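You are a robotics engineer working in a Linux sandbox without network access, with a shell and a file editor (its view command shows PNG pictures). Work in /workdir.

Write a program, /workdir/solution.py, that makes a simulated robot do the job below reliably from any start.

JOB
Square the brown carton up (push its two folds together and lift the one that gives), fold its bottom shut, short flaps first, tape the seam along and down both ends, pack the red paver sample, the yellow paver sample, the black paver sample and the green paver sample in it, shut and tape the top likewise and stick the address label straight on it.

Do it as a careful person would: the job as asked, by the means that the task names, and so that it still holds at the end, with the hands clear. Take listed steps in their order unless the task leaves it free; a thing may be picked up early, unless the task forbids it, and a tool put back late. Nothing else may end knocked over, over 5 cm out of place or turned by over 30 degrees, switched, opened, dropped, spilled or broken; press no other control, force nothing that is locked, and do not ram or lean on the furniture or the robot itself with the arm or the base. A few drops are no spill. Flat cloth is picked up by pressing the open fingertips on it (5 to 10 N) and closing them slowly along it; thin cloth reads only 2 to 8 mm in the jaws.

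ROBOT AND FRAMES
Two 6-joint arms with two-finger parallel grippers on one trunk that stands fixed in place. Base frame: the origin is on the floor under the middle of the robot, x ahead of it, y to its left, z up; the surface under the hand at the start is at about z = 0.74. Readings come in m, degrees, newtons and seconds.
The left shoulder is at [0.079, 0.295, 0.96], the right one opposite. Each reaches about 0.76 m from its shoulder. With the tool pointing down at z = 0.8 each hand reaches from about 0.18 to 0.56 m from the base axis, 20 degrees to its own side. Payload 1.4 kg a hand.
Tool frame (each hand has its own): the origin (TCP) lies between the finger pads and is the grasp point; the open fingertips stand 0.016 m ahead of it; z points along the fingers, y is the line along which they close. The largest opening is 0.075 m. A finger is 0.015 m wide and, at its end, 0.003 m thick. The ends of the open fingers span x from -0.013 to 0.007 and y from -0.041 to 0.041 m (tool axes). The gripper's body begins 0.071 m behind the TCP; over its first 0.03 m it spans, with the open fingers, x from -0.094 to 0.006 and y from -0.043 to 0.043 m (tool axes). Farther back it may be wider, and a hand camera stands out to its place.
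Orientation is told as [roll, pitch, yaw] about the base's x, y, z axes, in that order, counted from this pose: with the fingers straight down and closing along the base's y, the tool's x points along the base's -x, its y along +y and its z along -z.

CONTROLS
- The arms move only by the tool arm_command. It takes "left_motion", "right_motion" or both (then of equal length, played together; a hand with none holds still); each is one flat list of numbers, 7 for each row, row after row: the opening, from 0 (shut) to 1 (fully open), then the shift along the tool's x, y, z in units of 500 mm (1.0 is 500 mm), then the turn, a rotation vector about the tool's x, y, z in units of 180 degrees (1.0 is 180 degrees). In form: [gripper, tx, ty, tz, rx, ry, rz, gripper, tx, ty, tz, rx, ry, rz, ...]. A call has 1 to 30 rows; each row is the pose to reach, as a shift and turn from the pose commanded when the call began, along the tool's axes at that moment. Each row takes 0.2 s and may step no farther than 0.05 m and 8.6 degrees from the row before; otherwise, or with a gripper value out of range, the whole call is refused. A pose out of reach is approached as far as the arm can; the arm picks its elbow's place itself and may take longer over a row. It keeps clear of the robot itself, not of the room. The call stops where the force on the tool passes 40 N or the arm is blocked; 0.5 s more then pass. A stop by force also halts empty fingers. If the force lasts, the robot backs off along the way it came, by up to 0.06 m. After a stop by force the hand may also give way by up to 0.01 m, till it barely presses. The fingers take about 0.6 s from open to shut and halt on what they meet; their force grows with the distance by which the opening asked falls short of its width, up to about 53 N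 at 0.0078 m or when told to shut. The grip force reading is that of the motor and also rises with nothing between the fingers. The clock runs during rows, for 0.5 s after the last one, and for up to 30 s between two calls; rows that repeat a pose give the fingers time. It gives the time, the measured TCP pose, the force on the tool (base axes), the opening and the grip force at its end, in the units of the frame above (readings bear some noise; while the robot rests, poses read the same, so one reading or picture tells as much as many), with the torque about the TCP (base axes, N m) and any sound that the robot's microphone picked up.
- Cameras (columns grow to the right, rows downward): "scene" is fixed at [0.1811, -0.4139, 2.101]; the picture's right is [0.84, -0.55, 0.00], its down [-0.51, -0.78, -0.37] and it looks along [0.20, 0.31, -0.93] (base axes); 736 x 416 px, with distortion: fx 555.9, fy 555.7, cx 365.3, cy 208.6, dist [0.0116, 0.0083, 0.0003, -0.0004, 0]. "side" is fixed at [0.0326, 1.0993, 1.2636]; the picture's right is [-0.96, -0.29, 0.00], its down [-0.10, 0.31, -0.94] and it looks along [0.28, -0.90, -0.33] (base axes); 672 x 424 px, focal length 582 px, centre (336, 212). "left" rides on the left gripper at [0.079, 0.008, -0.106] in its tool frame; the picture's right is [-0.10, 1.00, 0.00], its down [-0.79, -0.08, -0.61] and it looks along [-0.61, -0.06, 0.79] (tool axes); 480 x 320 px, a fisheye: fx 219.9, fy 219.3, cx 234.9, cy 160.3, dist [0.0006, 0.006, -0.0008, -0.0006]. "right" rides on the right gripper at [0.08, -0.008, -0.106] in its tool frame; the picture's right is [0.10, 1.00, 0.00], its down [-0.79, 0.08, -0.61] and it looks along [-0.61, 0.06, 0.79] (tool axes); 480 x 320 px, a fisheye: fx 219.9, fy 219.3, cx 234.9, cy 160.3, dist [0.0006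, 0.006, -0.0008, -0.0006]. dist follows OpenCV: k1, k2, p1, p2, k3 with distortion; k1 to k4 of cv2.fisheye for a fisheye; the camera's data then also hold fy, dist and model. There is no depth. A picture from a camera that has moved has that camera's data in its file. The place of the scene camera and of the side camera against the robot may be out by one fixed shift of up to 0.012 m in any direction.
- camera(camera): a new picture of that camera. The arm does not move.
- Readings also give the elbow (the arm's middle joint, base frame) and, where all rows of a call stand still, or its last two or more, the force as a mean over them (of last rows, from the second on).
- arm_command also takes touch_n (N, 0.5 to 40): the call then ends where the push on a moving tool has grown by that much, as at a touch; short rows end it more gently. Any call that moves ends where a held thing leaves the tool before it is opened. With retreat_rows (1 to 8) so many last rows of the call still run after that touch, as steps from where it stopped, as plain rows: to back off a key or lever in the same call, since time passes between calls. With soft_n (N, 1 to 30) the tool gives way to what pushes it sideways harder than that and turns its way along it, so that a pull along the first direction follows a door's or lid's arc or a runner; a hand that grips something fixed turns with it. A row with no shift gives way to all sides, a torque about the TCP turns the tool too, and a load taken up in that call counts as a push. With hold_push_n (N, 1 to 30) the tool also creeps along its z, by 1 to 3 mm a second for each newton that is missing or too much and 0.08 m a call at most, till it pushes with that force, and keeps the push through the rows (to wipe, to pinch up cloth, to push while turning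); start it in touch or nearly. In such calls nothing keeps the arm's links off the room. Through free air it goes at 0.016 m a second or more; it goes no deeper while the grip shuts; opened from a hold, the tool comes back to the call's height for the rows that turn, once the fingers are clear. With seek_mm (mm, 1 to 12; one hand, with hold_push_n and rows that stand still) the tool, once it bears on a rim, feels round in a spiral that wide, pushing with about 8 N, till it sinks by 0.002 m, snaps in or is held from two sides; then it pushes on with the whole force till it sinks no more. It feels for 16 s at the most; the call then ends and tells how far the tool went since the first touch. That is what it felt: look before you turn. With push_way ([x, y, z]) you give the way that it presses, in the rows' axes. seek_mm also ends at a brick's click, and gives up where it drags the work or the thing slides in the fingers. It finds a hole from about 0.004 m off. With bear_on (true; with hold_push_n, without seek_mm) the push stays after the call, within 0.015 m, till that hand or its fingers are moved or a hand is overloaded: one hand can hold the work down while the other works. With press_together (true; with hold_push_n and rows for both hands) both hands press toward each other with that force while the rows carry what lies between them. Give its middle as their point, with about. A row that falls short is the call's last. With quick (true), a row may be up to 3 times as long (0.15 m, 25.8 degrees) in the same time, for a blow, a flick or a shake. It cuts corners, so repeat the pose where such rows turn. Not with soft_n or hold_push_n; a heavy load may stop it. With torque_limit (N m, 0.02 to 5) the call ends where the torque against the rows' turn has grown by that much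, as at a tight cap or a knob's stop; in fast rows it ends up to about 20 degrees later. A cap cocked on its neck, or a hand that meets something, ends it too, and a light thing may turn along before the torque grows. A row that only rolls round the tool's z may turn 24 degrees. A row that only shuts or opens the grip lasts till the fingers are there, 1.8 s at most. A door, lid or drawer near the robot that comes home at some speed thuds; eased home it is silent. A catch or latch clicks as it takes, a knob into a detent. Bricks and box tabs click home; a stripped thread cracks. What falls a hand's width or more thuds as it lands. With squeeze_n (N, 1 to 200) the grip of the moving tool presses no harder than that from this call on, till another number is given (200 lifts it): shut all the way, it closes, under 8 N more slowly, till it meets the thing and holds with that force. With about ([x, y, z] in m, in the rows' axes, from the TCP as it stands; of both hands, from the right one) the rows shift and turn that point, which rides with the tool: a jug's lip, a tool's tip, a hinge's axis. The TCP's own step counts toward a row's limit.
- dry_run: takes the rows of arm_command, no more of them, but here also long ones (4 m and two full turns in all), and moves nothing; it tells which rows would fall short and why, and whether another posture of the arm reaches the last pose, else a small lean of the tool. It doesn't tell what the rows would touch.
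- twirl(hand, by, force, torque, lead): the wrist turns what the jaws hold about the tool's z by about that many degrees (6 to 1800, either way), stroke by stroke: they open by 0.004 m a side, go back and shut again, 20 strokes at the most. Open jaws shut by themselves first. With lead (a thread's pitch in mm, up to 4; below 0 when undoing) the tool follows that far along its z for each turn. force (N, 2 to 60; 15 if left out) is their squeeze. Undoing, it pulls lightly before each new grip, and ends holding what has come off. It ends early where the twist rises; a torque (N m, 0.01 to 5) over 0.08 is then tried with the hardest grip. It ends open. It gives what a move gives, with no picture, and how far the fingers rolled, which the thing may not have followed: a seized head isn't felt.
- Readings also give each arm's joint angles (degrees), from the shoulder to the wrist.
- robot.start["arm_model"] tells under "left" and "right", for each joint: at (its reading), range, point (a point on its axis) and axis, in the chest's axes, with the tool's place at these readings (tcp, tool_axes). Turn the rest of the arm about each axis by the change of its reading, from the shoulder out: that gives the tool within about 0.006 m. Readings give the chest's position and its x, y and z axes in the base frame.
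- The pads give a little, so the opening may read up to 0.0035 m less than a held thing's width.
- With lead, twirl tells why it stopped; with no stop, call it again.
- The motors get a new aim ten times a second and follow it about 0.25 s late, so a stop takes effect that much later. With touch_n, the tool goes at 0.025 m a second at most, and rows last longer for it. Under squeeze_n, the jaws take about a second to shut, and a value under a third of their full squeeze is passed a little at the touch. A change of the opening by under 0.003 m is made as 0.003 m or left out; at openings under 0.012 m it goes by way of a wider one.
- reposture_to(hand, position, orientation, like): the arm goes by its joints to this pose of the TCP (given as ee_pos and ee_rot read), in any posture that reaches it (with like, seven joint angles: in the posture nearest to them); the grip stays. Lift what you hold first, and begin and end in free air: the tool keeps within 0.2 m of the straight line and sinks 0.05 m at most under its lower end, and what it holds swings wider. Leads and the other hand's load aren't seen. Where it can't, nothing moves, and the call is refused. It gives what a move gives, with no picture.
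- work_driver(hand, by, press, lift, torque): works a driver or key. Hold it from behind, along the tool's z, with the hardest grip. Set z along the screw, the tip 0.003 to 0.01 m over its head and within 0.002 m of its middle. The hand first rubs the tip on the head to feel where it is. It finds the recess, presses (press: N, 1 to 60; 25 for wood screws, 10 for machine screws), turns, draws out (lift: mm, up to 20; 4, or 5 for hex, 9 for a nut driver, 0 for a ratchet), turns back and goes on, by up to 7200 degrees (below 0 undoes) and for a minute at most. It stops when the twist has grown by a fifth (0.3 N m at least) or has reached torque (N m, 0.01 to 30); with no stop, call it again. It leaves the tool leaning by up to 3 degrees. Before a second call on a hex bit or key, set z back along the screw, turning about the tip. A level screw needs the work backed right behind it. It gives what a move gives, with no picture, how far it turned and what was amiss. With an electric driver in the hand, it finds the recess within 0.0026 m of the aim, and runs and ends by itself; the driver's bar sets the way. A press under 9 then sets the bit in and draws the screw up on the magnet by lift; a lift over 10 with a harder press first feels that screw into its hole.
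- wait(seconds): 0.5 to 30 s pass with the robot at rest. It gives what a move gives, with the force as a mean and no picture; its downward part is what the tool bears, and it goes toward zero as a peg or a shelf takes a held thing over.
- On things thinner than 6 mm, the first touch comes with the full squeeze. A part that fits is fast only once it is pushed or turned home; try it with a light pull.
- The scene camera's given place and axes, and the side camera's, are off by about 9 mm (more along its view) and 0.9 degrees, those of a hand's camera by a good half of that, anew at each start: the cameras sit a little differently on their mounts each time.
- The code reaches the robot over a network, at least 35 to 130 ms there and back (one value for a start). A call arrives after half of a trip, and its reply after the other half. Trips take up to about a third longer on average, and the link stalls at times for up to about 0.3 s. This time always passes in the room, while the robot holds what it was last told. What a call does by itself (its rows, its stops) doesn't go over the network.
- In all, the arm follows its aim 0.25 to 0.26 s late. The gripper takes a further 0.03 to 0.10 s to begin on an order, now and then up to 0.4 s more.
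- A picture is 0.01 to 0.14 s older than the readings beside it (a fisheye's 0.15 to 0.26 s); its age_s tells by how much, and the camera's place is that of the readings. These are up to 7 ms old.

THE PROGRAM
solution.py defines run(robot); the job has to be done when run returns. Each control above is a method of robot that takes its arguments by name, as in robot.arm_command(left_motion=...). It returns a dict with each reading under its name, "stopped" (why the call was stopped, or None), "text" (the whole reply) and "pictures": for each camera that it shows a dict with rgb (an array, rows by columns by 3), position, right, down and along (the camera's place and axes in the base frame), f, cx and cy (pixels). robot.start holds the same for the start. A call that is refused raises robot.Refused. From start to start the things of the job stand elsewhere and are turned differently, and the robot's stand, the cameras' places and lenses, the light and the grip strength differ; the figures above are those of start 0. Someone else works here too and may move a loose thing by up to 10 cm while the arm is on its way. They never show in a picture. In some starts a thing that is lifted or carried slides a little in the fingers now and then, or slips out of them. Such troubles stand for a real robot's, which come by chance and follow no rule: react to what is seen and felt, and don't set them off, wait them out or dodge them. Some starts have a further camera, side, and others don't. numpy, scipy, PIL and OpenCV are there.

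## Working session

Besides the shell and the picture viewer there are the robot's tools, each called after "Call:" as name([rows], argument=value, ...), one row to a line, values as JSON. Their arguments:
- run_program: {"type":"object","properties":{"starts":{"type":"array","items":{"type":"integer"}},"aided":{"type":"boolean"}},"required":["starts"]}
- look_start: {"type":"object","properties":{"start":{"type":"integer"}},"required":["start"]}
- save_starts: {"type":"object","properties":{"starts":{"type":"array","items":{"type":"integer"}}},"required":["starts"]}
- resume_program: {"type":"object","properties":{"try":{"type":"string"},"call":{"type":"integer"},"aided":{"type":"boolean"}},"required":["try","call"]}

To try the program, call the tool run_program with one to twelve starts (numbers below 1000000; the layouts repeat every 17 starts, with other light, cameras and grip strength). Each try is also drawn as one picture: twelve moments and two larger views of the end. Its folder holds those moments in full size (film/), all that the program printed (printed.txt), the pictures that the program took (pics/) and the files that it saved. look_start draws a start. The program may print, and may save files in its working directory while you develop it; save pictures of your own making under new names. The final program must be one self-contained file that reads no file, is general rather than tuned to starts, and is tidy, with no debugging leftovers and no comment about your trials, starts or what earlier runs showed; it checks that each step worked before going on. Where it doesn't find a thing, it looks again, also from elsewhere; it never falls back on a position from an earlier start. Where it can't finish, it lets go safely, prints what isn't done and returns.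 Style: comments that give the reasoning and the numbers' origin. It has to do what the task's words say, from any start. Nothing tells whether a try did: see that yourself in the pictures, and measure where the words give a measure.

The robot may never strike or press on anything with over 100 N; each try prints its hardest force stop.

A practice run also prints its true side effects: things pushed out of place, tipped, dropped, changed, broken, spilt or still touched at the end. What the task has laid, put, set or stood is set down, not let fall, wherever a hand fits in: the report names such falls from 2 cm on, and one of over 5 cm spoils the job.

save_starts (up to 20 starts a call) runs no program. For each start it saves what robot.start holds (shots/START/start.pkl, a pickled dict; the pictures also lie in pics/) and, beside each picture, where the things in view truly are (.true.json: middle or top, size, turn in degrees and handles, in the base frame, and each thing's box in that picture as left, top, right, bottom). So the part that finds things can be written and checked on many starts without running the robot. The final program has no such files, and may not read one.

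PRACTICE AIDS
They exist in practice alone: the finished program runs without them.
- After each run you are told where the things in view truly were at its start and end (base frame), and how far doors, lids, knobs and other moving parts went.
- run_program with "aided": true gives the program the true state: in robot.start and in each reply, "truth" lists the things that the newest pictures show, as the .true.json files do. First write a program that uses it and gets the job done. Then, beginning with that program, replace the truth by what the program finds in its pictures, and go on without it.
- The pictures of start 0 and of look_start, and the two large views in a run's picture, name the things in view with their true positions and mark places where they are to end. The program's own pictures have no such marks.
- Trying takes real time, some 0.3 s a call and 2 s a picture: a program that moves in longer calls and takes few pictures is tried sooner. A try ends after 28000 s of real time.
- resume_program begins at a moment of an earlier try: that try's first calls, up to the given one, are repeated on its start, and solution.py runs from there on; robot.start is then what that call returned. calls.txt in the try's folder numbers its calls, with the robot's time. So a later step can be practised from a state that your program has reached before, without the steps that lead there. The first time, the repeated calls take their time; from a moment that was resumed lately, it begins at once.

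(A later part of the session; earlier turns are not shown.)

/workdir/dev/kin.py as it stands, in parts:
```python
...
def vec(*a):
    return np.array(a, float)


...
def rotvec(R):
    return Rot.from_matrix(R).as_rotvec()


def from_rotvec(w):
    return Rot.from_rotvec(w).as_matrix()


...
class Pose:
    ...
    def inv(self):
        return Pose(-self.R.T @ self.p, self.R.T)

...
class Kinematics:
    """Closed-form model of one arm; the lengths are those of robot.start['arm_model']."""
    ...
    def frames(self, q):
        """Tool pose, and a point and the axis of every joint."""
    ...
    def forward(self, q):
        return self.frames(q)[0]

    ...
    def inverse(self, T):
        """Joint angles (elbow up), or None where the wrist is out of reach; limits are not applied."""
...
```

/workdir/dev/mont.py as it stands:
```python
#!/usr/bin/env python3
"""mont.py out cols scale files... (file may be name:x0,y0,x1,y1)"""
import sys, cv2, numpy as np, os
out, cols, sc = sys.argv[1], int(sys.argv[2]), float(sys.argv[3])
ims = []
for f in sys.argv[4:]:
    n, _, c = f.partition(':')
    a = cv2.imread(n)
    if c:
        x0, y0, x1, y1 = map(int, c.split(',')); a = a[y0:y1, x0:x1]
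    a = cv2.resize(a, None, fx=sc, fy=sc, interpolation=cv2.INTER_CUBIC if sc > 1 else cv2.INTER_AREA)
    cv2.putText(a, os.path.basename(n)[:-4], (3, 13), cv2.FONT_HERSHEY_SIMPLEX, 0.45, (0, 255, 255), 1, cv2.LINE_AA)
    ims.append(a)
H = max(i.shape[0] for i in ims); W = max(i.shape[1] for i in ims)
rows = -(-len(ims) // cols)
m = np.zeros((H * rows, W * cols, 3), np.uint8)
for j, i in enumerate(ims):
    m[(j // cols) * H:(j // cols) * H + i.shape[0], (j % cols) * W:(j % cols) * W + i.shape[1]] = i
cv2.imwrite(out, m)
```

Call:
run_program(starts=[2,5,15], aided=true)

```text
start 2: the program ran to its end; ended at 201 s after 189 calls; force stops 0; side effects: none; picture: runs/004_start2/film.png
truly, at the start (base frame, m): brown carton middle [0.395, -0.163, 0.742], turned -66.0 degrees; paver sample middle [0.368, 0.21, 0.757], turned 87.0 degrees; brown carton inside top [0.357, -0.181, 0.818], turned -66.0 degrees; paver sample middle [0.356, 0.071, 0.757], turned -89.0 degrees; paver sample middle [0.614, -0.033, 0.757], turned 124.0 degrees; paver sample middle [0.486, 0.204, 0.757], turned 22.0 degrees; address label middle [0.583, 0.218, 0.815], turned -95.0 degrees; brown carton left bottom flap middle [0.306, -0.165, 0.748], turned to 0.0 degrees (shut 90.0, open 0.0); brown carton front bottom flap middle [0.317, -0.199, 0.742], turned to 0.0 degrees (shut 90.0, open 0.0); brown carton left wall middle [0.381, -0.131, 0.748], turned to 2.0 degrees (shut 90.0, open 0.0); brown carton left top flap middle [0.456, -0.098, 0.748], turned to 0.0 degrees (shut 90.0, open 0.0); brown carton front top flap middle [0.474, -0.128, 0.742], turned to 0.0 degrees (shut 90.0, open 0.0); brown carton back bottom flap middle [0.378, -0.336, 0.751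], turned to 0.0 degrees (shut 90.0, open 0.0); brown carton back wall middle [0.457, -0.3, 0.751], turned to 178.0 degrees (shut 90.0, open 0.0); brown carton right bottom flap middle [0.396, -0.366, 0.744], turned to -0.0 degrees (shut 90.0, open 0.0); brown carton right wall middle [0.471, -0.332, 0.744], turned to 2.0 degrees (shut 90.0, open 0.0)
truly, at the end (base frame, m): brown carton middle [0.395, -0.163, 0.742], turned -66.0 degrees; paver sample middle [0.368, 0.21, 0.757], turned 87.0 degrees; brown carton inside top [0.357, -0.181, 0.818], turned -66.0 degrees; paver sample middle [0.356, 0.071, 0.757], turned -89.0 degrees; paver sample middle [0.614, -0.033, 0.757], turned 124.0 degrees; paver sample middle [0.486, 0.204, 0.757], turned 22.0 degrees; address label middle [0.583, 0.218, 0.815], turned -95.0 degrees; brown carton right bottom flap middle [0.396, -0.366, 0.744], turned to -0.0 degrees (shut 90.0, open 0.0); brown carton back bottom flap middle [0.378, -0.336, 0.751], turned to 0.0 degrees (shut 90.0, open 0.0)
truly, parts that move: brown carton left bottom flap turns from 90 (shut) to 0 (open) degrees: 0 at the start, 0 to 0 on the way, 0 at the end; brown carton front bottom flap turns from 90 (shut) to 0 (open) degrees: 0 at the start, 0 to 0 on the way, 0 at the end; brown carton left wall turns from 90 (shut) to 0 (open) degrees: 2 at the start, 2 to 2 on the way, 2 at the end; brown carton left top flap turns from 90 (shut) to 0 (open) degrees: 0 at the start, 0 to 0 on the way, 0 at the end; brown carton front top flap turns from 90 (shut) to 0 (open) degrees: 0 at the start, 0 to 0 on the way, 0 at the end; brown carton back bottom flap turns from 90 (shut) to 0 (open) degrees: 0 at the start, 0 to 0 on the way, 0 at the end;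 brown carton back wall turns from 90 (shut) to 0 (open) degrees: 178 at the start, 178 to 178 on the way, 178 at the end; brown carton right bottom flap turns from 90 (shut) to 0 (open) degrees: -0 at the start, -0 to -0 on the way, -0 at the end

start 5: the program ran to its end; ended at 195 s after 189 calls; force stops 0; side effects: none; picture: runs/004_start5/film.png
truly, at the start (base frame, m): brown carton middle [0.495, -0.102, 0.742], turned -78.0 degrees; paver sample middle [0.373, 0.096, 0.757], turned -90.0 degrees; brown carton inside top [0.454, -0.111, 0.818], turned -78.0 degrees; paver sample middle [0.248, 0.319, 0.757], turned 38.0 degrees; paver sample middle [0.344, 0.204, 0.757], turned 92.0 degrees; paver sample middle [0.242, 0.015, 0.757], turned -154.0 degrees; address label middle [0.475, 0.232, 0.815], turned -101.0 degrees; brown carton left bottom flap middle [0.407, -0.085, 0.748], turned to 0.0 degrees (shut 90.0, open 0.0); brown carton front bottom flap middle [0.411, -0.12, 0.742], turned to 0.1 degrees (shut 90.0, open 0.0); label feeder middle [0.5, 0.227, 0.777], turned -101.0 degrees; brown carton left wall middle [0.488, -0.067, 0.748], turned to 2.0 degrees (shut 90.0, open 0.0); brown carton back bottom flap middle [0.443, -0.266, 0.751], turned to 0.0 degrees (shut 90.0, open 0.0); brown carton right bottom flap middle [0.454, -0.3, 0.744], turned to -0.0 degrees (shut 90.0, open 0.0); brown carton left top flap middle [0.568, -0.05, 0.748], turned to 0.0 degrees (shut 90.0, open 0.0); brown carton back wall middle [0.527, -0.248, 0.751], turned to 178.0 degrees (shut 90.0, open 0.0); brown carton front top flap middle [0.58, -0.083, 0.742], turned to 0.0 degrees (shut 90.0, open 0.0)
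truly, at the end (base frame, m): brown carton middle [0.495, -0.102, 0.742], turned -78.0 degrees; paver sample middle [0.373, 0.096, 0.757], turned -90.0 degrees; brown carton inside top [0.454, -0.111, 0.818], turned -78.0 degrees; paver sample middle [0.248, 0.319, 0.757], turned 38.0 degrees; paver sample middle [0.344, 0.204, 0.757], turned 92.0 degrees; paver sample middle [0.242, 0.015, 0.757], turned -154.0 degrees; address label middle [0.475, 0.232, 0.815], turned -101.0 degrees; red tape gun middle [0.423, -0.439, 0.769], turned -5.0 degrees
truly, parts that move: brown carton left bottom flap turns from 90 (shut) to 0 (open) degrees: 0 at the start, 0 to 0 on the way, 0 at the end; brown carton front bottom flap turns from 90 (shut) to 0 (open) degrees: 0.1 at the start, 0.1 to 0.1 on the way, 0.1 at the end; brown carton left wall turns from 90 (shut) to 0 (open) degrees: 2 at the start, 2 to 2 on the way, 2 at the end; brown carton back bottom flap turns from 90 (shut) to 0 (open) degrees: 0 at the start, 0 to 0 on the way, 0 at the end; brown carton right bottom flap turns from 90 (shut) to 0 (open) degrees: -0 at the start, -0 to -0 on the way, -0 at the end; brown carton left top flap turns from 90 (shut) to 0 (open) degrees: 0 at the start, 0 to 0 on the way, 0 at the end; brown carton back wall turns from 90 (shut) to 0 (open) degrees: 178 at the start, 178 to 178 on the way, 178 at the end; brown carton front top flap turns from 90 (shut) to 0 (open) degrees: 0 at the start, 0 to 0 on the way, 0 at the end

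start 15: the program ran to its end; ended at 194 s after 189 calls; force stops 0; side effects: none; picture: runs/004_start15/film.png
truly, at the start (base frame, m): brown carton middle [0.391, -0.217, 0.742], turned -10.0 degrees; paver sample middle [0.422, 0.191, 0.757], turned 123.0 degrees; brown carton inside top [0.383, -0.259, 0.818], turned -10.0 degrees; paver sample middle [0.325, 0.116, 0.757], turned -87.0 degrees; paver sample middle [0.427, 0.004, 0.757], turned 9.0 degrees; paver sample middle [0.327, 0.028, 0.757], turned 153.0 degrees; address label middle [0.555, 0.025, 0.815], turned -66.0 degrees; brown carton left wall middle [0.356, -0.211, 0.748], turned to 2.0 degrees (shut 90.0, open 0.0); brown carton left top flap middle [0.371, -0.13, 0.748], turned to 0.0 degrees (shut 90.0, open 0.0); brown carton left bottom flap middle [0.342, -0.292, 0.748], turned to 0.0 degrees (shut 90.0, open 0.0); brown carton front top flap middle [0.406, -0.132, 0.742], turned to 0.0 degrees (shut 90.0, open 0.0); brown carton front bottom flap middle [0.376, -0.302, 0.742], turned to 0.0 degrees (shut 90.0, open 0.0); brown carton back wall middle [0.538, -0.244, 0.751], turned to 178.0 degrees (shut 90.0, open 0.0); brown carton back top flap middle [0.554, -0.159, 0.751], turned to 0.0 degrees (shut 90.0, open 0.0); brown carton back bottom flap middle [0.523, -0.329, 0.751], turned to 0.0 degrees (shut 90.0, open 0.0); label feeder middle [0.578, 0.036, 0.777], turned -66.0 degrees
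truly, at the end (base frame, m): paver sample middle [0.422, 0.191, 0.757], turned 123.0 degrees; brown carton inside top [0.383, -0.259, 0.818], turned -10.0 degrees; paver sample middle [0.325, 0.116, 0.757], turned -87.0 degrees; paver sample middle [0.427, 0.004, 0.757], turned 9.0 degrees; paver sample middle [0.327, 0.028, 0.757], turned 153.0 degrees; address label middle [0.555, 0.025, 0.815], turned -66.0 degrees; red tape gun middle [0.432, -0.567, 0.769], turned 26.0 degrees; brown carton left bottom flap middle [0.342, -0.292, 0.748], turned to 0.0 degrees (shut 90.0, open 0.0)
truly, parts that move: brown carton left wall turns from 90 (shut) to 0 (open) degrees: 2 at the start, 2 to 2 on the way, 2 at the end; brown carton left top flap turns from 90 (shut) to 0 (open) degrees: 0 at the start, 0 to 0 on the way, 0 at the end; brown carton left bottom flap turns from 90 (shut) to 0 (open) degrees: 0 at the start, 0 to 0 on the way, 0 at the end; brown carton front top flap turns from 90 (shut) to 0 (open) degrees: 0 at the start, 0 to 0 on the way, 0 at the end; brown carton front bottom flap turns from 90 (shut) to 0 (open) degrees: 0 at the start, 0 to 0 on the way, 0 at the end; brown carton back wall turns from 90 (shut) to 0 (open) degrees: 178 at the start, 178 to 178 on the way, 178 at the end; brown carton back top flap turns from 90 (shut) to 0 (open) degrees: 0 at the start, 0 to 0 on the way, 0 at the end; brown carton back bottom flap turns from 90 (shut) to 0 (open) degrees: 0 at the start, 0 to 0 on the way, 0 at the end
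```

```bash
cd /workdir; tail -n 5 runs/004*/log.txt; dev/mont.py v/a.png 3 0.7 runs/004*/p001*png runs/004_start2/p00{3,5,7}*png  runs/004_start5/p03{3,5,7}*png
```

```text
==> runs/004_start15/log.txt <==
[193.6] real 230.97152090072632

==> runs/004_start2/log.txt <==
[201.1] real 235.99400424957275

==> runs/004_start5/log.txt <==
[194.8] real 232.44349908828735
```

View /workdir/v/a.png

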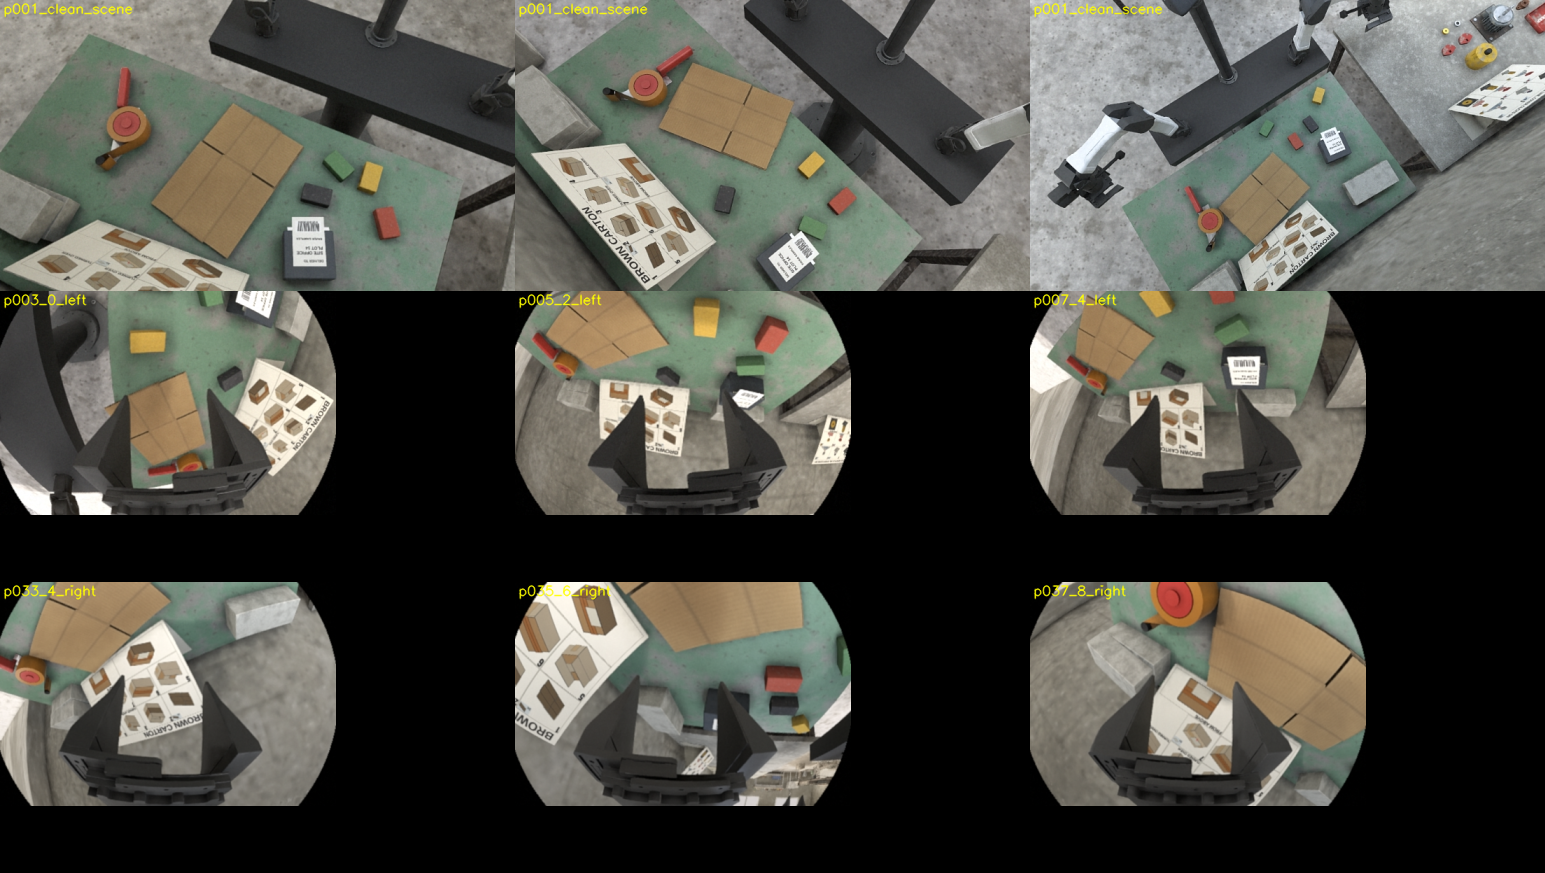

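```bash
cd /workdir/dev && cat > cam.py <<'EOF'
import cv2
from kin import *

TABLE = 0.74


class Picture:
    """A picture with its lens and its pose (x right, y down, z along the view)."""

    def __init__(self, d):
        self.rgb = np.asarray(d['rgb'])
        self.f = vec(d['f'], d.get('fy', d['f']))
        self.c = vec(d['cx'], d['cy'])
        self.fisheye = d.get('model') == 'fisheye'
        self.dist = np.asarray(d.get('dist', np.zeros(5)), float)
        axes = Rot.from_matrix(np.column_stack([d['right'], d['down'], d['along']])).as_matrix()
        self.pose = Pose(d['position'], axes)
        self.size = self.rgb.shape[1::-1]

    def lens(self, P):
        """Pixels of points given in the camera's own frame."""
        x, y, z = P[..., 0], P[..., 1], P[..., 2]
        k = self.dist
        if self.fisheye:
            r = np.hypot(x, y) + 1e-12
            a = np.arctan2(r, z)
            a2 = a * a
            s = a * (1 + a2 * (k[0] + a2 * (k[1] + a2 * (k[2] + a2 * k[3])))) / r
            u, v = x * s, y * s
        else:
            z = np.maximum(z, 1e-3)
            x, y = x / z, y / z
            r2 = np.minimum(x * x + y * y, 1.5)
            s = 1 + r2 * (k[0] + r2 * (k[1] + r2 * k[4]))
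            u = x * s + 2 * k[2] * x * y + k[3] * (r2 + 2 * x * x)
            v = y * s + k[2] * (r2 + 2 * y * y) + 2 * k[3] * x * y
        return np.stack([u, v], -1) * self.f + self.c

    def project(self, P, pose=None):
        pose = pose or self.pose
        return self.lens((np.asarray(P, float) - pose.p) @ pose.R)

    def local_rays(self, uv):
        uv = np.asarray(uv, float)
        want = (uv - self.c) / self.f
        n = want.copy()
        for _ in range(5):
            if self.fisheye:
                a = np.linalg.norm(n, axis=-1, keepdims=True) + 1e-12
                d = np.concatenate([n * np.sin(a) / a, np.cos(a)], -1)
            else:
                d = np.concatenate([n, np.ones_like(n[..., :1])], -1)
            n = n + want - (self.lens(d) - self.c) / self.f
        return d / np.linalg.norm(d, axis=-1, keepdims=True)

    def on_level(self, uv, z, pose=None):
        pose = pose or self.pose
        d = self.local_rays(uv) @ pose.R.T
        return pose.p + d * ((z - pose.p[2]) / d[..., 2])[..., None]

    def sample(self, image, P, pose=None):
        uv = self.project(P, pose).astype(np.float32)
        return cv2.remap(image, uv[..., 0], uv[..., 1], cv2.INTER_LINEAR)


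class Grid:
    """A map of the table: rows run along base x, columns along base y."""

    def __init__(self, step=0.002, x=(0.15, 0.90), y=(-0.80, 0.55)):
        self.step, self.origin = step, vec(x[0], y[0])
        self.xy = np.stack(np.meshgrid(np.arange(*x, step), np.arange(*y, step), indexing='ij'), -1)

    def points(self, z):
        return np.concatenate([self.xy, np.full(self.xy.shape[:2] + (1,), z)], -1)

    def world(self, rc, z):
        xy = self.origin + np.asarray(rc, float) * self.step
        return np.concatenate([xy, np.full(xy.shape[:-1] + (1,), z)], -1)

    def cell(self, P):
        return (np.asarray(P)[..., :2] - self.origin) / self.step
EOF
cat > an_o.py <<'EOF'
import sys,pickle; sys.path.insert(0,'/workdir/dev')
from cam import *
log=pickle.load(open('/workdir/runs/004_start5/log.pkl','rb'))
g=Grid(); out=[]
for i in (0,2,3,30):
    p=Picture(log[i]['pic']); o=p.sample(p.rgb,g.points(TABLE)); out.append(o[::-1,::-1,::-1])
cv2.imwrite('/workdir/v/a.png',np.vstack([np.hstack(out[:2]),np.hstack(out[2:])]))
for run in (2,5,15):
  log=pickle.load(open(f'/workdir/runs/004_start{run}/log.pkl','rb'))
  for i in (2,3,30,31):
    e=log[i]; a=e['arms'][e['cam']]; M=Pose(a['p'],a['R']).inv()@Picture(e['pic']).pose; print(run,e['cam'],M.p.round(4),M.R.T.round(3).ravel())
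EOF
python3 an_o.py
```

```text
2 left [ 0.079   0.0089 -0.1063] [-0.098  0.995 -0.    -0.787 -0.077 -0.612 -0.609 -0.06   0.791]
2 left [ 0.0789  0.0088 -0.1064] [-0.099  0.995 -0.    -0.787 -0.078 -0.612 -0.609 -0.06   0.791]
2 right [ 0.0799 -0.0079 -0.1074] [ 0.097  0.995  0.    -0.786  0.077 -0.613 -0.61   0.059  0.79 ]
2 right [ 0.0797 -0.008  -0.1073] [ 0.097  0.995  0.    -0.786  0.077 -0.613 -0.61   0.059  0.79 ]
5 left [ 0.0796  0.0069 -0.1069] [-0.098  0.995 -0.    -0.786 -0.078 -0.613 -0.61  -0.06   0.79 ]
5 left [ 0.0796  0.0069 -0.1068] [-0.097  0.995 -0.001 -0.787 -0.077 -0.612 -0.609 -0.059  0.791]
5 right [ 0.0786 -0.0072 -0.1064] [ 0.097  0.995  0.    -0.787  0.077 -0.612 -0.609  0.059  0.791]
5 right [ 0.0787 -0.0073 -0.1063] [ 0.097  0.995  0.001 -0.786  0.077 -0.613 -0.61   0.059  0.79 ]
15 left [ 0.0791  0.0091 -0.1061] [-0.098  0.995 -0.001 -0.787 -0.078 -0.613 -0.61  -0.059  0.79 ]
15 left [ 0.0795  0.0088 -0.106 ] [-0.098  0.995 -0.001 -0.786 -0.079 -0.613 -0.61  -0.059  0.79 ]
15 right [ 0.0796 -0.0077 -0.1072] [ 0.096  0.995  0.    -0.786  0.076 -0.613 -0.611  0.059  0.79 ]
15 right [ 0.0797 -0.0081 -0.1073] [ 0.096  0.995 -0.001 -0.786  0.075 -0.614 -0.611  0.06   0.79 ]
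```

View /workdir/v/a.png

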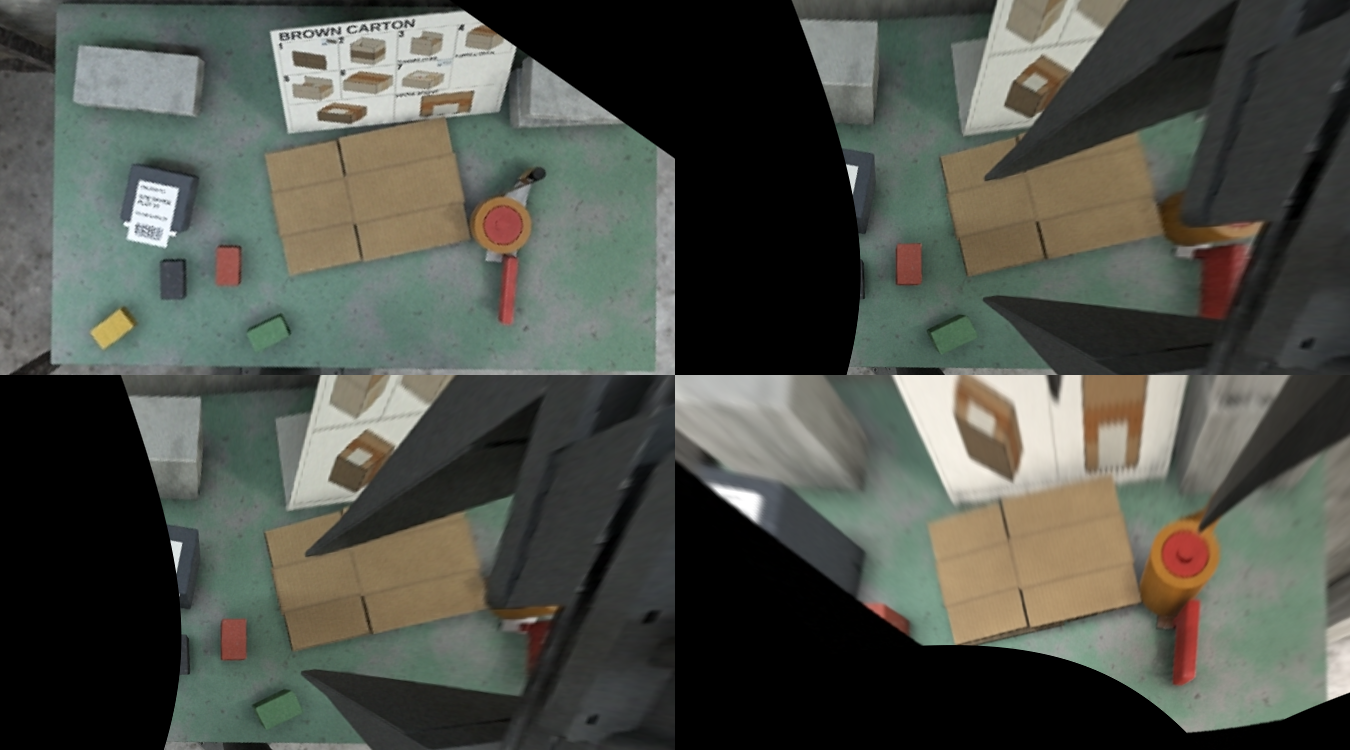

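```bash
cd /workdir/dev && cat > reg.py <<'EOF'
from cam import *
from scipy.optimize import least_squares


def blur(a, s):
    return cv2.GaussianBlur(a, (0, 0), s)


def disc(r):
    return cv2.getStructuringElement(cv2.MORPH_ELLIPSE, (2 * r + 1, 2 * r + 1))


def erode(m, r):
    return cv2.erode(m.astype(np.uint8), disc(r)) > 0


def dilate(m, r):
    return cv2.dilate(m.astype(np.uint8), disc(r)) > 0


def log_colour(rgb):
    """Log brightness, green against magenta, and red against blue: a colour cast only shifts them."""
    L = np.log(rgb.astype(np.float32) + 6)
    return np.stack([L.mean(-1), L[..., 1] - (L[..., 0] + L[..., 2]) / 2, L[..., 0] - L[..., 2]], -1)


def table_mask(C):
    """Where a map shows the bare table: its green paint and the grey patches worn into it."""
    S = blur(C, 1.0)
    green = (S[..., 1] > 0.11) & (S[..., 0] > 3.9) & (np.abs(S[..., 2]) < 0.45)
    if green.sum() < 300:
        return green
    L, g, rb = np.median(S[green], 0)
    near = blur(green.astype(np.float32), 12) > 0.08
    ok = (np.abs(S[..., 0] - L) < 0.33) & (S[..., 1] > g - 0.27) & (S[..., 1] < g + 0.12) & (np.abs(S[..., 2] - rb - 0.04) < 0.17)
    ok = cv2.morphologyEx((ok & near).astype(np.uint8), cv2.MORPH_CLOSE, disc(2))
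    return erode(ok, 3)


def texture(picture, grid, pose=None):
    pose = pose or picture.pose
    P = grid.points(TABLE)
    C = log_colour(picture.sample(picture.rgb, P, pose))
    mask = table_mask(C)
    rise = pose.p[2] - TABLE
    if picture.fisheye:
        mask &= np.linalg.norm(P[..., :2] - pose.p[:2], axis=-1) < 1.6 * rise
    w = mask.astype(np.float32)
    F = []
    for k, fine, coarse in ((0, 0.9, 4.0), (1, 1.3, 7.0)):
        d = blur(C[..., k] * w, fine) / (blur(w, fine) + 1e-6) - blur(C[..., k] * w, coarse) / (blur(w, coarse) + 1e-6)
        s = d[mask].std() if mask.any() else 1.0
        F.append(np.clip(d / s, -3, 3) * w)
    return np.stack(F, -1), mask


def match_patches(F, mask, ref, half, reach, stride):
    """Cells of F and the cells of ref that look like them."""
    out = []
    n = half + reach
    ref = cv2.copyMakeBorder(ref, n, n, n, n, cv2.BORDER_CONSTANT)
    for r in range(half, F.shape[0] - half, stride):
        for c in range(half, F.shape[1] - half, stride):
            m = mask[r - half:r + half + 1, c - half:c + half + 1]
            if m.mean() < 0.5:
                continue
            t = F[r - half:r + half + 1, c - half:c + half + 1]
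            s = cv2.matchTemplate(ref[r:r + 2 * n + 1, c:c + 2 * n + 1], t, cv2.TM_CCORR)
            e = cv2.matchTemplate((ref[r:r + 2 * n + 1, c:c + 2 * n + 1] ** 2).sum(-1), m.astype(np.float32), cv2.TM_CCORR)
            s = s / np.sqrt((t * t).sum() * np.maximum(e, m.sum() * 0.8))
            i, j = np.unravel_index(s.argmax(), s.shape)
            if s[i, j] < 0.3 or not (0 < i < 2 * reach and 0 < j < 2 * reach):
                continue
            di = (s[i + 1, j] - s[i - 1, j]) / (4 * s[i, j] - 2 * s[i + 1, j] - 2 * s[i - 1, j])
            dj = (s[i, j + 1] - s[i, j - 1]) / (4 * s[i, j] - 2 * s[i, j + 1] - 2 * s[i, j - 1])
            mr, mc = np.argwhere(m).mean(0) - half
            out.append((r + mr, c + mc, r + mr + i + di - reach, c + mc + j + dj - reach, s[i, j]))
    return np.array(out).reshape(-1, 5)


def nudged(pose, x):
    return Pose(pose.p + x[:3], from_rotvec(x[3:6]) @ pose.R)


def locate(picture, ref, grid, guess=None):
    """True pose of a hand camera over the table map ref, and the pairs (pixel, table point) behind it."""
    guess = guess or picture.pose
    pose = guess
    for half, reach, stride, tol in ((16, 26, 12, 0.008), (12, 8, 10, 0.003), (12, 3, 10, 0.0015)):
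        F, mask = texture(picture, grid, pose)
        m = match_patches(F, mask, ref, half, reach, stride)
        if len(m) < 8:
            return None
        uv = picture.project(grid.world(m[:, :2], TABLE), pose)
        P = grid.world(m[:, 2:4], TABLE)
        keep = np.ones(len(m), bool)
        if reach > 10:
            _, inl = cv2.estimateAffinePartial2D(m[:, :2].copy(), m[:, 2:4].copy(), ransacReprojThreshold=tol / grid.step)
            keep = inl.ravel() > 0
        rays = picture.local_rays(uv)

        def miss(x):
            T = nudged(guess, x)
            d = rays @ T.R.T
            return (T.p + d * ((TABLE - T.p[2]) / d[:, 2])[:, None] - P)[:, :2]
        x = np.r_[pose.p - guess.p, rotvec(pose.R @ guess.R.T)]
        x = least_squares(lambda x: np.r_[miss(x)[keep].ravel() / tol * 2, x[:3] / 0.03, x[3:] / 0.12], x, loss='cauchy', x_scale=0.01).x
        pose = nudged(guess, x)
        err = np.linalg.norm(miss(x), axis=1)
        keep = err < tol
    return pose, uv[keep], P[keep], len(m), np.median(err)
EOF
cat > an_r.py <<'EOF'
import sys,pickle,time; sys.path.insert(0,'/workdir/dev')
from reg import *
np.set_printoptions(precision=1,suppress=True,linewidth=160)
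for run in (2,5,15):
  log=pickle.load(open(f'/workdir/runs/004_start{run}/log.pkl','rb'))
  g=Grid(); sc=Picture(log[0]['pic']); ref,mask=texture(sc,g)
  cv2.imwrite(f'/workdir/v/ref{run}.png',np.clip(np.hstack([ref[...,0],ref[...,1]])*40+128,0,255).astype(np.uint8))
  res=[]
  for e in log[2:]:
    t=time.time(); p=Picture(e['pic']); r=locate(p,ref,g)
    if r is None: print(e['cam'],e['tag'],'none'); continue
    T,uv,P,n,err=r
    if run==5: print(e['cam'],e['tag'],len(uv),n,round(err*1000,2),(T.p-p.pose.p)*1000,np.degrees(rotvec(T.R@p.pose.R.T)),round(time.time()-t,1))
    res.append((e,T,uv,P,n))
  pickle.dump((sc,res),open(f'/workdir/v/res{run}.pkl','wb'))
EOF
python3 an_r.py
```

```text
left 0 213 319 1.07 [ 0.6 -7.7  8.4] [ 2.1 -0.7 -0.9] 1.1
left 1 227 331 0.95 [ 0.4 -8.2  8.1] [ 2.2 -0.8 -1.1] 1.1
left 2 138 195 0.88 [-5.4  2.7 -1.1] [ 2.  -0.5 -0.7] 0.7
left 3 116 166 0.93 [-6.3  3.1 -1.2] [ 1.9 -0.7 -0.7] 0.6
left 4 206 324 1.12 [-0.5 -0.8  4.6] [ 1.7  0.5 -0.5] 1.2
left 5 194 321 1.22 [ 0.5 -0.3  4.4] [ 1.7  0.7 -0.5] 1.1
left 6 176 266 1.12 [ 4.5 -4.   6.9] [ 1.9  0.2 -0.6] 1.3
left 7 169 251 1.08 [ 4.  -6.2  5.5] [ 1.8  0.2 -1. ] 1.0
left 8 215 297 0.82 [-2.7 -4.3  2.6] [ 1.1  0.9 -1.4] 1.0
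left 9 195 282 0.92 [-1.3 -2.5  2.8] [ 1.1  0.8 -0.9] 1.0
left 10 80 132 1.15 [ 2.8 -3.2  4.1] [ 1.5  0.7 -0.9] 0.6
left 11 71 107 0.98 [ 4.  -1.8  3.4] [ 1.4  0.9 -0.7] 0.6
left 12 242 323 0.86 [-2.3 -3.7  4.7] [ 2.5 -0.7 -0.9] 1.0
left 13 232 327 0.91 [-2. -4.  4.] [ 2.7 -0.7 -0.8] 1.1
left 14 193 280 0.94 [-0.7 -5.1  3.8] [ 1.2  1.1 -0.8] 1.0
left 15 188 296 1.1 [-0.6 -4.6  5. ] [ 1.   1.2 -0.6] 1.0
left 16 107 166 0.95 [-2.1  0.7  2.7] [ 1.4  0.3 -0.3] 0.7
left 17 109 158 1.11 [-2.5 -0.7  3. ] [ 1.6  0.1 -0.5] 0.6
left 18 77 121 1.23 [-4.2 -0.6 -5.2] [ 2.  -0.1 -0.2] 0.5
left 19 79 116 1.01 [-5.1 -1.4 -5.2] [ 2.1 -0.  -0.4] 0.5
left 20 145 174 0.66 [ 0.2 -5.3  7.1] [ 2.2 -0.5 -0.7] 0.7
left 21 132 174 0.83 [ 1.7 -4.3  6.9] [ 2.3 -0.3 -0.5] 0.7
left 22 311 418 0.89 [-3.2 -1.9  1.1] [ 2.3 -0.3 -1.2] 1.2
left 23 303 435 1.0 [-1.3 -1.6  1. ] [ 2.2 -0.  -0.8] 1.4
left 24 268 391 0.92 [-0.2 -3.9  1.9] [ 1.1  1.2 -1.2] 1.4
left 25 267 389 0.95 [-0.7 -3.6  2.7] [ 1.1  1.2 -0.9] 1.5
right 0 162 219 0.95 [-4.8 -4.7 -2.7] [-0.9 -0.4 -1. ] 0.7
right 1 137 188 0.96 [-3.7 -4.9 -3.4] [-1.  -0.4 -1.1] 0.7
right 2 103 144 0.8 [-7.6 -5.8 -0.1] [ 0.   0.2 -1.4] 0.5
right 3 97 130 0.76 [-7.5 -6.4  0.1] [ 0.3  0.2 -1.7] 0.5
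right 4 76 144 1.4 [-4.8 -2.5 -4.7] [-1.  -0.8 -1.2] 0.6
right 5 75 137 1.32 [-5.1  0.2 -7. ] [-1.5 -1.  -1.3] 0.6
right 6 131 154 0.72 [-6.1 -7.8 -2.2] [-0.8  0.5 -1.2] 0.6
right 7 137 162 0.76 [ -5.2 -10.4  -2.6] [-0.4  0.5 -1.4] 0.6
right 8 41 48 0.69 [-8.1 -7.3 -0.7] [-0.1 -0.2 -1. ] 0.3
right 9 42 54 0.63 [ -9.  -11.1   1.7] [ 0.2 -0.3 -1.1] 0.4
right 10 239 309 0.74 [-7.9 -6.9 -2.4] [-0.8 -1.  -1.3] 1.0
right 11 250 322 0.76 [-8.5 -5.5 -1.9] [-0.7 -1.  -1.1] 1.0
right 12 55 91 1.09 [-2.1 -7.3 -6.6] [-0.8 -1.  -1.2] 0.5
right 13 58 86 1.05 [-4.2 -7.1 -6.8] [-0.6 -1.  -0.9] 0.4
right 14 148 196 0.85 [-5.3 -5.9 -4.2] [-1.4 -0.6 -1.6] 0.7
right 15 138 196 0.98 [-6.6 -4.8 -3.2] [-1.2 -0.5 -1.1] 0.6
right 16 171 224 0.8 [-5.3 -4.6 -2.6] [-0.9 -0.3 -1.2] 0.7
right 17 159 200 0.7 [-3.2 -6.3 -2. ] [-0.9 -0.4 -1.7] 0.7
right 18 20 22 0.38 [-7.6 -3.7 -1.2] [-0.4 -0.1 -1.6] 0.4
right 19 none
right 20 74 90 0.69 [-5.  -5.2 -1.3] [-0.6  0.3 -1.4] 0.5
right 21 71 89 0.79 [-4.9 -5.7 -2.1] [-0.7  0.3 -1.8] 0.5
right 22 93 116 0.57 [-3.8 -8.  -4.5] [-0.9 -1.1 -1.1] 0.5
right 23 91 108 0.54 [-4.5 -7.  -3. ] [-0.8 -1.2 -1. ] 0.9
right 24 126 161 0.76 [-7.5 -7.2 -1.2] [-0.5  0.4 -1.2] 0.6
right 25 119 163 0.93 [-5.8 -9.2 -0.2] [-0.3  0.4 -1.2] 0.6
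```

```bash
cd /workdir/dev && cat > an_g.py <<'EOF'
import sys,pickle,time; sys.path.insert(0,'/workdir/dev')
from reg import *
np.set_printoptions(precision=2,suppress=True,linewidth=170)
def grav(k,q):
    T,P,A=k.frames(q)
    # point masses: upper arm, forearm, wrist, wrist2, hand
    ms=[(1,1.2,(P[1]+P[2])/2),(2,0.9,(P[2]+P[3])/2),(3,0.45,(P[3]+P[4])/2),(4,0.4,P[4]),(5,0.7,T@vec(-0.044,0,-0.09))]
    tau=np.zeros(6)
    for j,m,c in ms:
        for i in range(j+1): tau[i]+=A[i]@np.cross(c-P[i],-9.81*m*Z)
    return tau
if __name__=='__main__':
 for run in (2,5,15):
  sc,res=pickle.load(open(f'/workdir/v/res{run}.pkl','rb'))
  res=[r for r in res if len(r[2])>60]
  obs=[]
  for e,T,uv,P,n in res:
    a=e['arms'][e['cam']]; p=Picture(e['pic']); k=Kinematics(e['cam']); read=Pose(a['p'],a['R'])
    q=k.inverse(read); s=np.random.default_rng(0).permutation(len(uv))[:60]
    obs.append(dict(i=int(e['cam']=='right'),k=k,q=q,qc=k.inverse(Pose(a['cp'],a['cR'])),M=read.inv()@p.pose,rays=p.local_rays(uv[s]),sr=sc.local_rays(sc.project(P[s])),g=grav(k,q),T=T,tag=e['tag']))
  def hit(T,r):
    d=r@T.R.T; return (T.p+d*((TABLE-T.p[2])/d[:,2])[:,None])[:,:2]
  def model(x,o):
    y=x[6+30*o['i']:36+30*o['i']]
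    q=o['q']+np.degrees(y[:6]+y[12:18]*o['g']+y[18:24]*np.tanh(o['g']/0.05)+y[24:30]*np.tanh((o['q']-o['qc'])/0.3))
    return o['k'].forward(q)@nudged(o['M'],y[6:12])
  for name,sg,sb,sd in (('off',1e-6,1e-6,1e-6),('grav',1,1e-6,1e-6),('grav+play',1,1,1e-6),('all',1,1,1)):
    sig=np.r_[[0.009]*3,[0.016]*3,np.tile(np.r_[[0.03]*6,[0.004]*3,[0.008]*3,np.r_[1e-9,[0.005]*2,[0.02]*3]*sg,np.r_[1e-9,[0.01]*5]*sb,[0.01*sd]*6],2)]
    def f(z):
        x=z*sig; S=nudged(sc.pose,x[:6])
        return np.concatenate([(hit(model(x,o),o['rays'])-hit(S,o['sr'])).ravel()/0.004 for o in obs]+[z])
    r=least_squares(f,np.zeros(len(sig)),max_nfev=6); x=r.x*sig
    print(run,name,'rms mm',(r.fun[:-len(sig)].std()*4).round(2),'scene',x[:3]*1000,np.degrees(x[3:6]))
    if name in('grav','all'):
      for i in (0,1):
        y=x[6+30*i:36+30*i]; print('   off',np.degrees(y[:6]),'mount',y[6:9]*1000,np.degrees(y[9:12]),'\n     flex',np.degrees(y[12:18]),'play',np.degrees(y[18:24]),'dir',np.degrees(y[24:30]))
EOF
time python3 an_g.py
```

```text
2 off rms mm 1.91 scene [17.45 -4.   -3.8 ] [ 0.4   1.06 -0.18]
2 grav rms mm 1.68 scene [ 11.89 -13.81 -11.37] [ 0.69  1.05 -0.56]
   off [-0.37 -1.37  0.81  0.63 -1.81  1.19] mount [ 3.12 -2.3   2.09] [ 0.13 -0.05 -0.05] 
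     flex [-0.    0.1   0.07  0.35  0.61  0.  ] play [ 0.  0.  0.  0.  0. -0.] dir [ 0.  0. -0.  0.  0.  0.]
   off [ 1.19 -3.28  1.67  0.53  3.95 -2.19] mount [-4.37 -1.26  2.57] [ 0.23 -0.09 -0.14] 
     flex [ 0.    0.18  0.01  0.68  2.15 -0.  ] play [-0. -0. -0.  0.  0. -0.] dir [0. 0. 0. 0. 0. 0.]
2 grav+play rms mm 1.64 scene [  9.67 -15.01 -11.18] [ 0.75  0.94 -0.56]
2 all rms mm 1.32 scene [  6.61 -12.28  -6.05] [ 0.66  0.72 -0.48]
   off [-0.49 -1.07  1.4   0.74 -1.82  1.19] mount [ 3.83 -1.99  1.53] [ 0.15 -0.04 -0.03] 
     flex [ 0.    0.08 -0.11  0.41  0.13  0.  ] play [-0.   -0.12  0.16  0.06  0.08  0.  ] dir [0.2  0.07 0.04 0.02 0.07 0.07]
   off [ 1.2  -2.61  1.14  0.84  4.1  -2.22] mount [-3.8  -1.87  1.98] [ 0.09 -0.1  -0.1 ] 
     flex [ 0.    0.16  0.02  0.47  1.3  -0.  ] play [-0.   -0.29  0.13  0.1   0.14 -0.  ] dir [0.18 0.06 0.02 0.03 0.06 0.1 ]
5 off rms mm 1.84 scene [ 32.3    6.94 -10.25] [0.26 1.32 1.11]
5 grav rms mm 1.62 scene [ 23.28   2.82 -17.8 ] [0.43 1.13 0.92]
   off [ 0.31 -1.59  0.69  0.41  1.13 -0.18] mount [ 0.12  1.7  -3.18] [-0.45 -0.1  -0.07] 
     flex [-0.    0.14  0.09  0.6   0.9   0.  ] play [ 0. -0. -0. -0. -0. -0.] dir [ 0.  0.  0.  0. -0.  0.]
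   off [ 0.64 -1.23  0.88 -0.34  0.67  0.97] mount [0.84 1.31 0.42] [ 0.07 -0.41  0.01] 
     flex [0.   0.09 0.13 0.02 0.47 0.  ] play [-0.  0.  0.  0. -0.  0.] dir [ 0.  0. -0.  0.  0.  0.]
5 grav+play rms mm 1.54 scene [ 19.57  -0.41 -18.36] [0.52 1.01 0.82]
5 all rms mm 1.2 scene [ 17.34   2.9  -13.43] [0.43 0.87 0.98]
   off [ 0.21 -1.51  0.83  0.44  1.16 -0.17] mount [ 0.44  1.89 -3.81] [-0.43 -0.06 -0.05] 
     flex [0.   0.13 0.06 0.61 0.12 0.  ] play [ 0.   -0.17  0.09 -0.01  0.13 -0.  ] dir [0.23 0.07 0.04 0.05 0.1  0.08]
   off [ 0.64 -0.73  2.02 -0.5   0.85  0.98] mount [ 1.83  1.5  -0.39] [-0.04 -0.39  0.01] 
     flex [ 0.    0.05 -0.16 -0.13 -0.19 -0.  ] play [-0.   -0.08  0.22  0.37  0.05 -0.  ] dir [0.25 0.06 0.02 0.01 0.09 0.05]
15 off rms mm 1.75 scene [ 6.4  15.77  2.04] [-1.22  0.67  0.72]
15 grav rms mm 1.39 scene [-4.23  8.53 -7.48] [-0.84  0.5   0.42]
   off [-0.83 -1.45 -1.25  2.88 -0.37  1.05] mount [-8.44 -3.01 -0.26] [-0.34 -0.75 -0.01] 
     flex [-0.    0.17  0.52 -0.    0.92 -0.  ] play [ 0.  0. -0.  0.  0.  0.] dir [ 0.  0. -0.  0.  0.  0.]
   off [ 0.1  -2.27  0.36  1.34 -1.85 -2.61] mount [-2.35  2.19 13.13] [-0.02  0.05 -0.24] 
     flex [ 0.    0.14  0.1   1.01  2.33 -0.  ] play [-0. -0. -0. -0.  0.  0.] dir [ 0.  0. -0.  0.  0.  0.]
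15 grav+play rms mm 1.35 scene [-6.61  4.22 -7.62] [-0.7   0.43  0.23]
15 all rms mm 0.92 scene [-8.05  4.13 -0.27] [-0.73  0.19  0.26]
   off [-0.74 -1.03 -0.83  2.96 -0.31  1.08] mount [-8.06 -2.61 -1.82] [-0.3  -0.73 -0.02] 
     flex [0.   0.15 0.4  0.15 0.32 0.  ] play [-0.   -0.11 -0.09 -0.04  0.04 -0.  ] dir [0.2  0.18 0.11 0.04 0.08 0.06]
   off [-0.11 -1.5   1.05  0.87 -1.74 -2.68] mount [-2.4   1.44  8.25] [-0.26 -0.02 -0.22] 
     flex [-0.    0.1   0.04  0.24  0.16  0.  ] play [ 0.   -0.17  0.12  0.28  0.21  0.  ] dir [ 0.24  0.08 -0.    0.03  0.09  0.1 ]
real	0m39.617s
user	0m43.751s
sys	0m0.333s
```

```bash
cd /workdir/dev && cat > an_f.py <<'EOF'
import sys,pickle,time; sys.path.insert(0,'/workdir/dev')
from reg import *
out=[]
for run in (2,15):
  log=pickle.load(open(f'/workdir/runs/004_start{run}/log.pkl','rb'))
  row=[]
  for cam in ('left','right'):
    A=np.array([e['pic']['rgb'] for e in log if e['cam']==cam][::3])
    m=np.percentile(A,80,axis=0).astype(np.uint8)
    row.append(cv2.resize(m[90:280,60:420,::-1],None,fx=2,fy=2,interpolation=cv2.INTER_CUBIC))
  out.append(np.hstack(row))
cv2.imwrite('/workdir/v/a.png',np.vstack(out))
EOF
python3 an_f.py
```

```text
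(no output)
```

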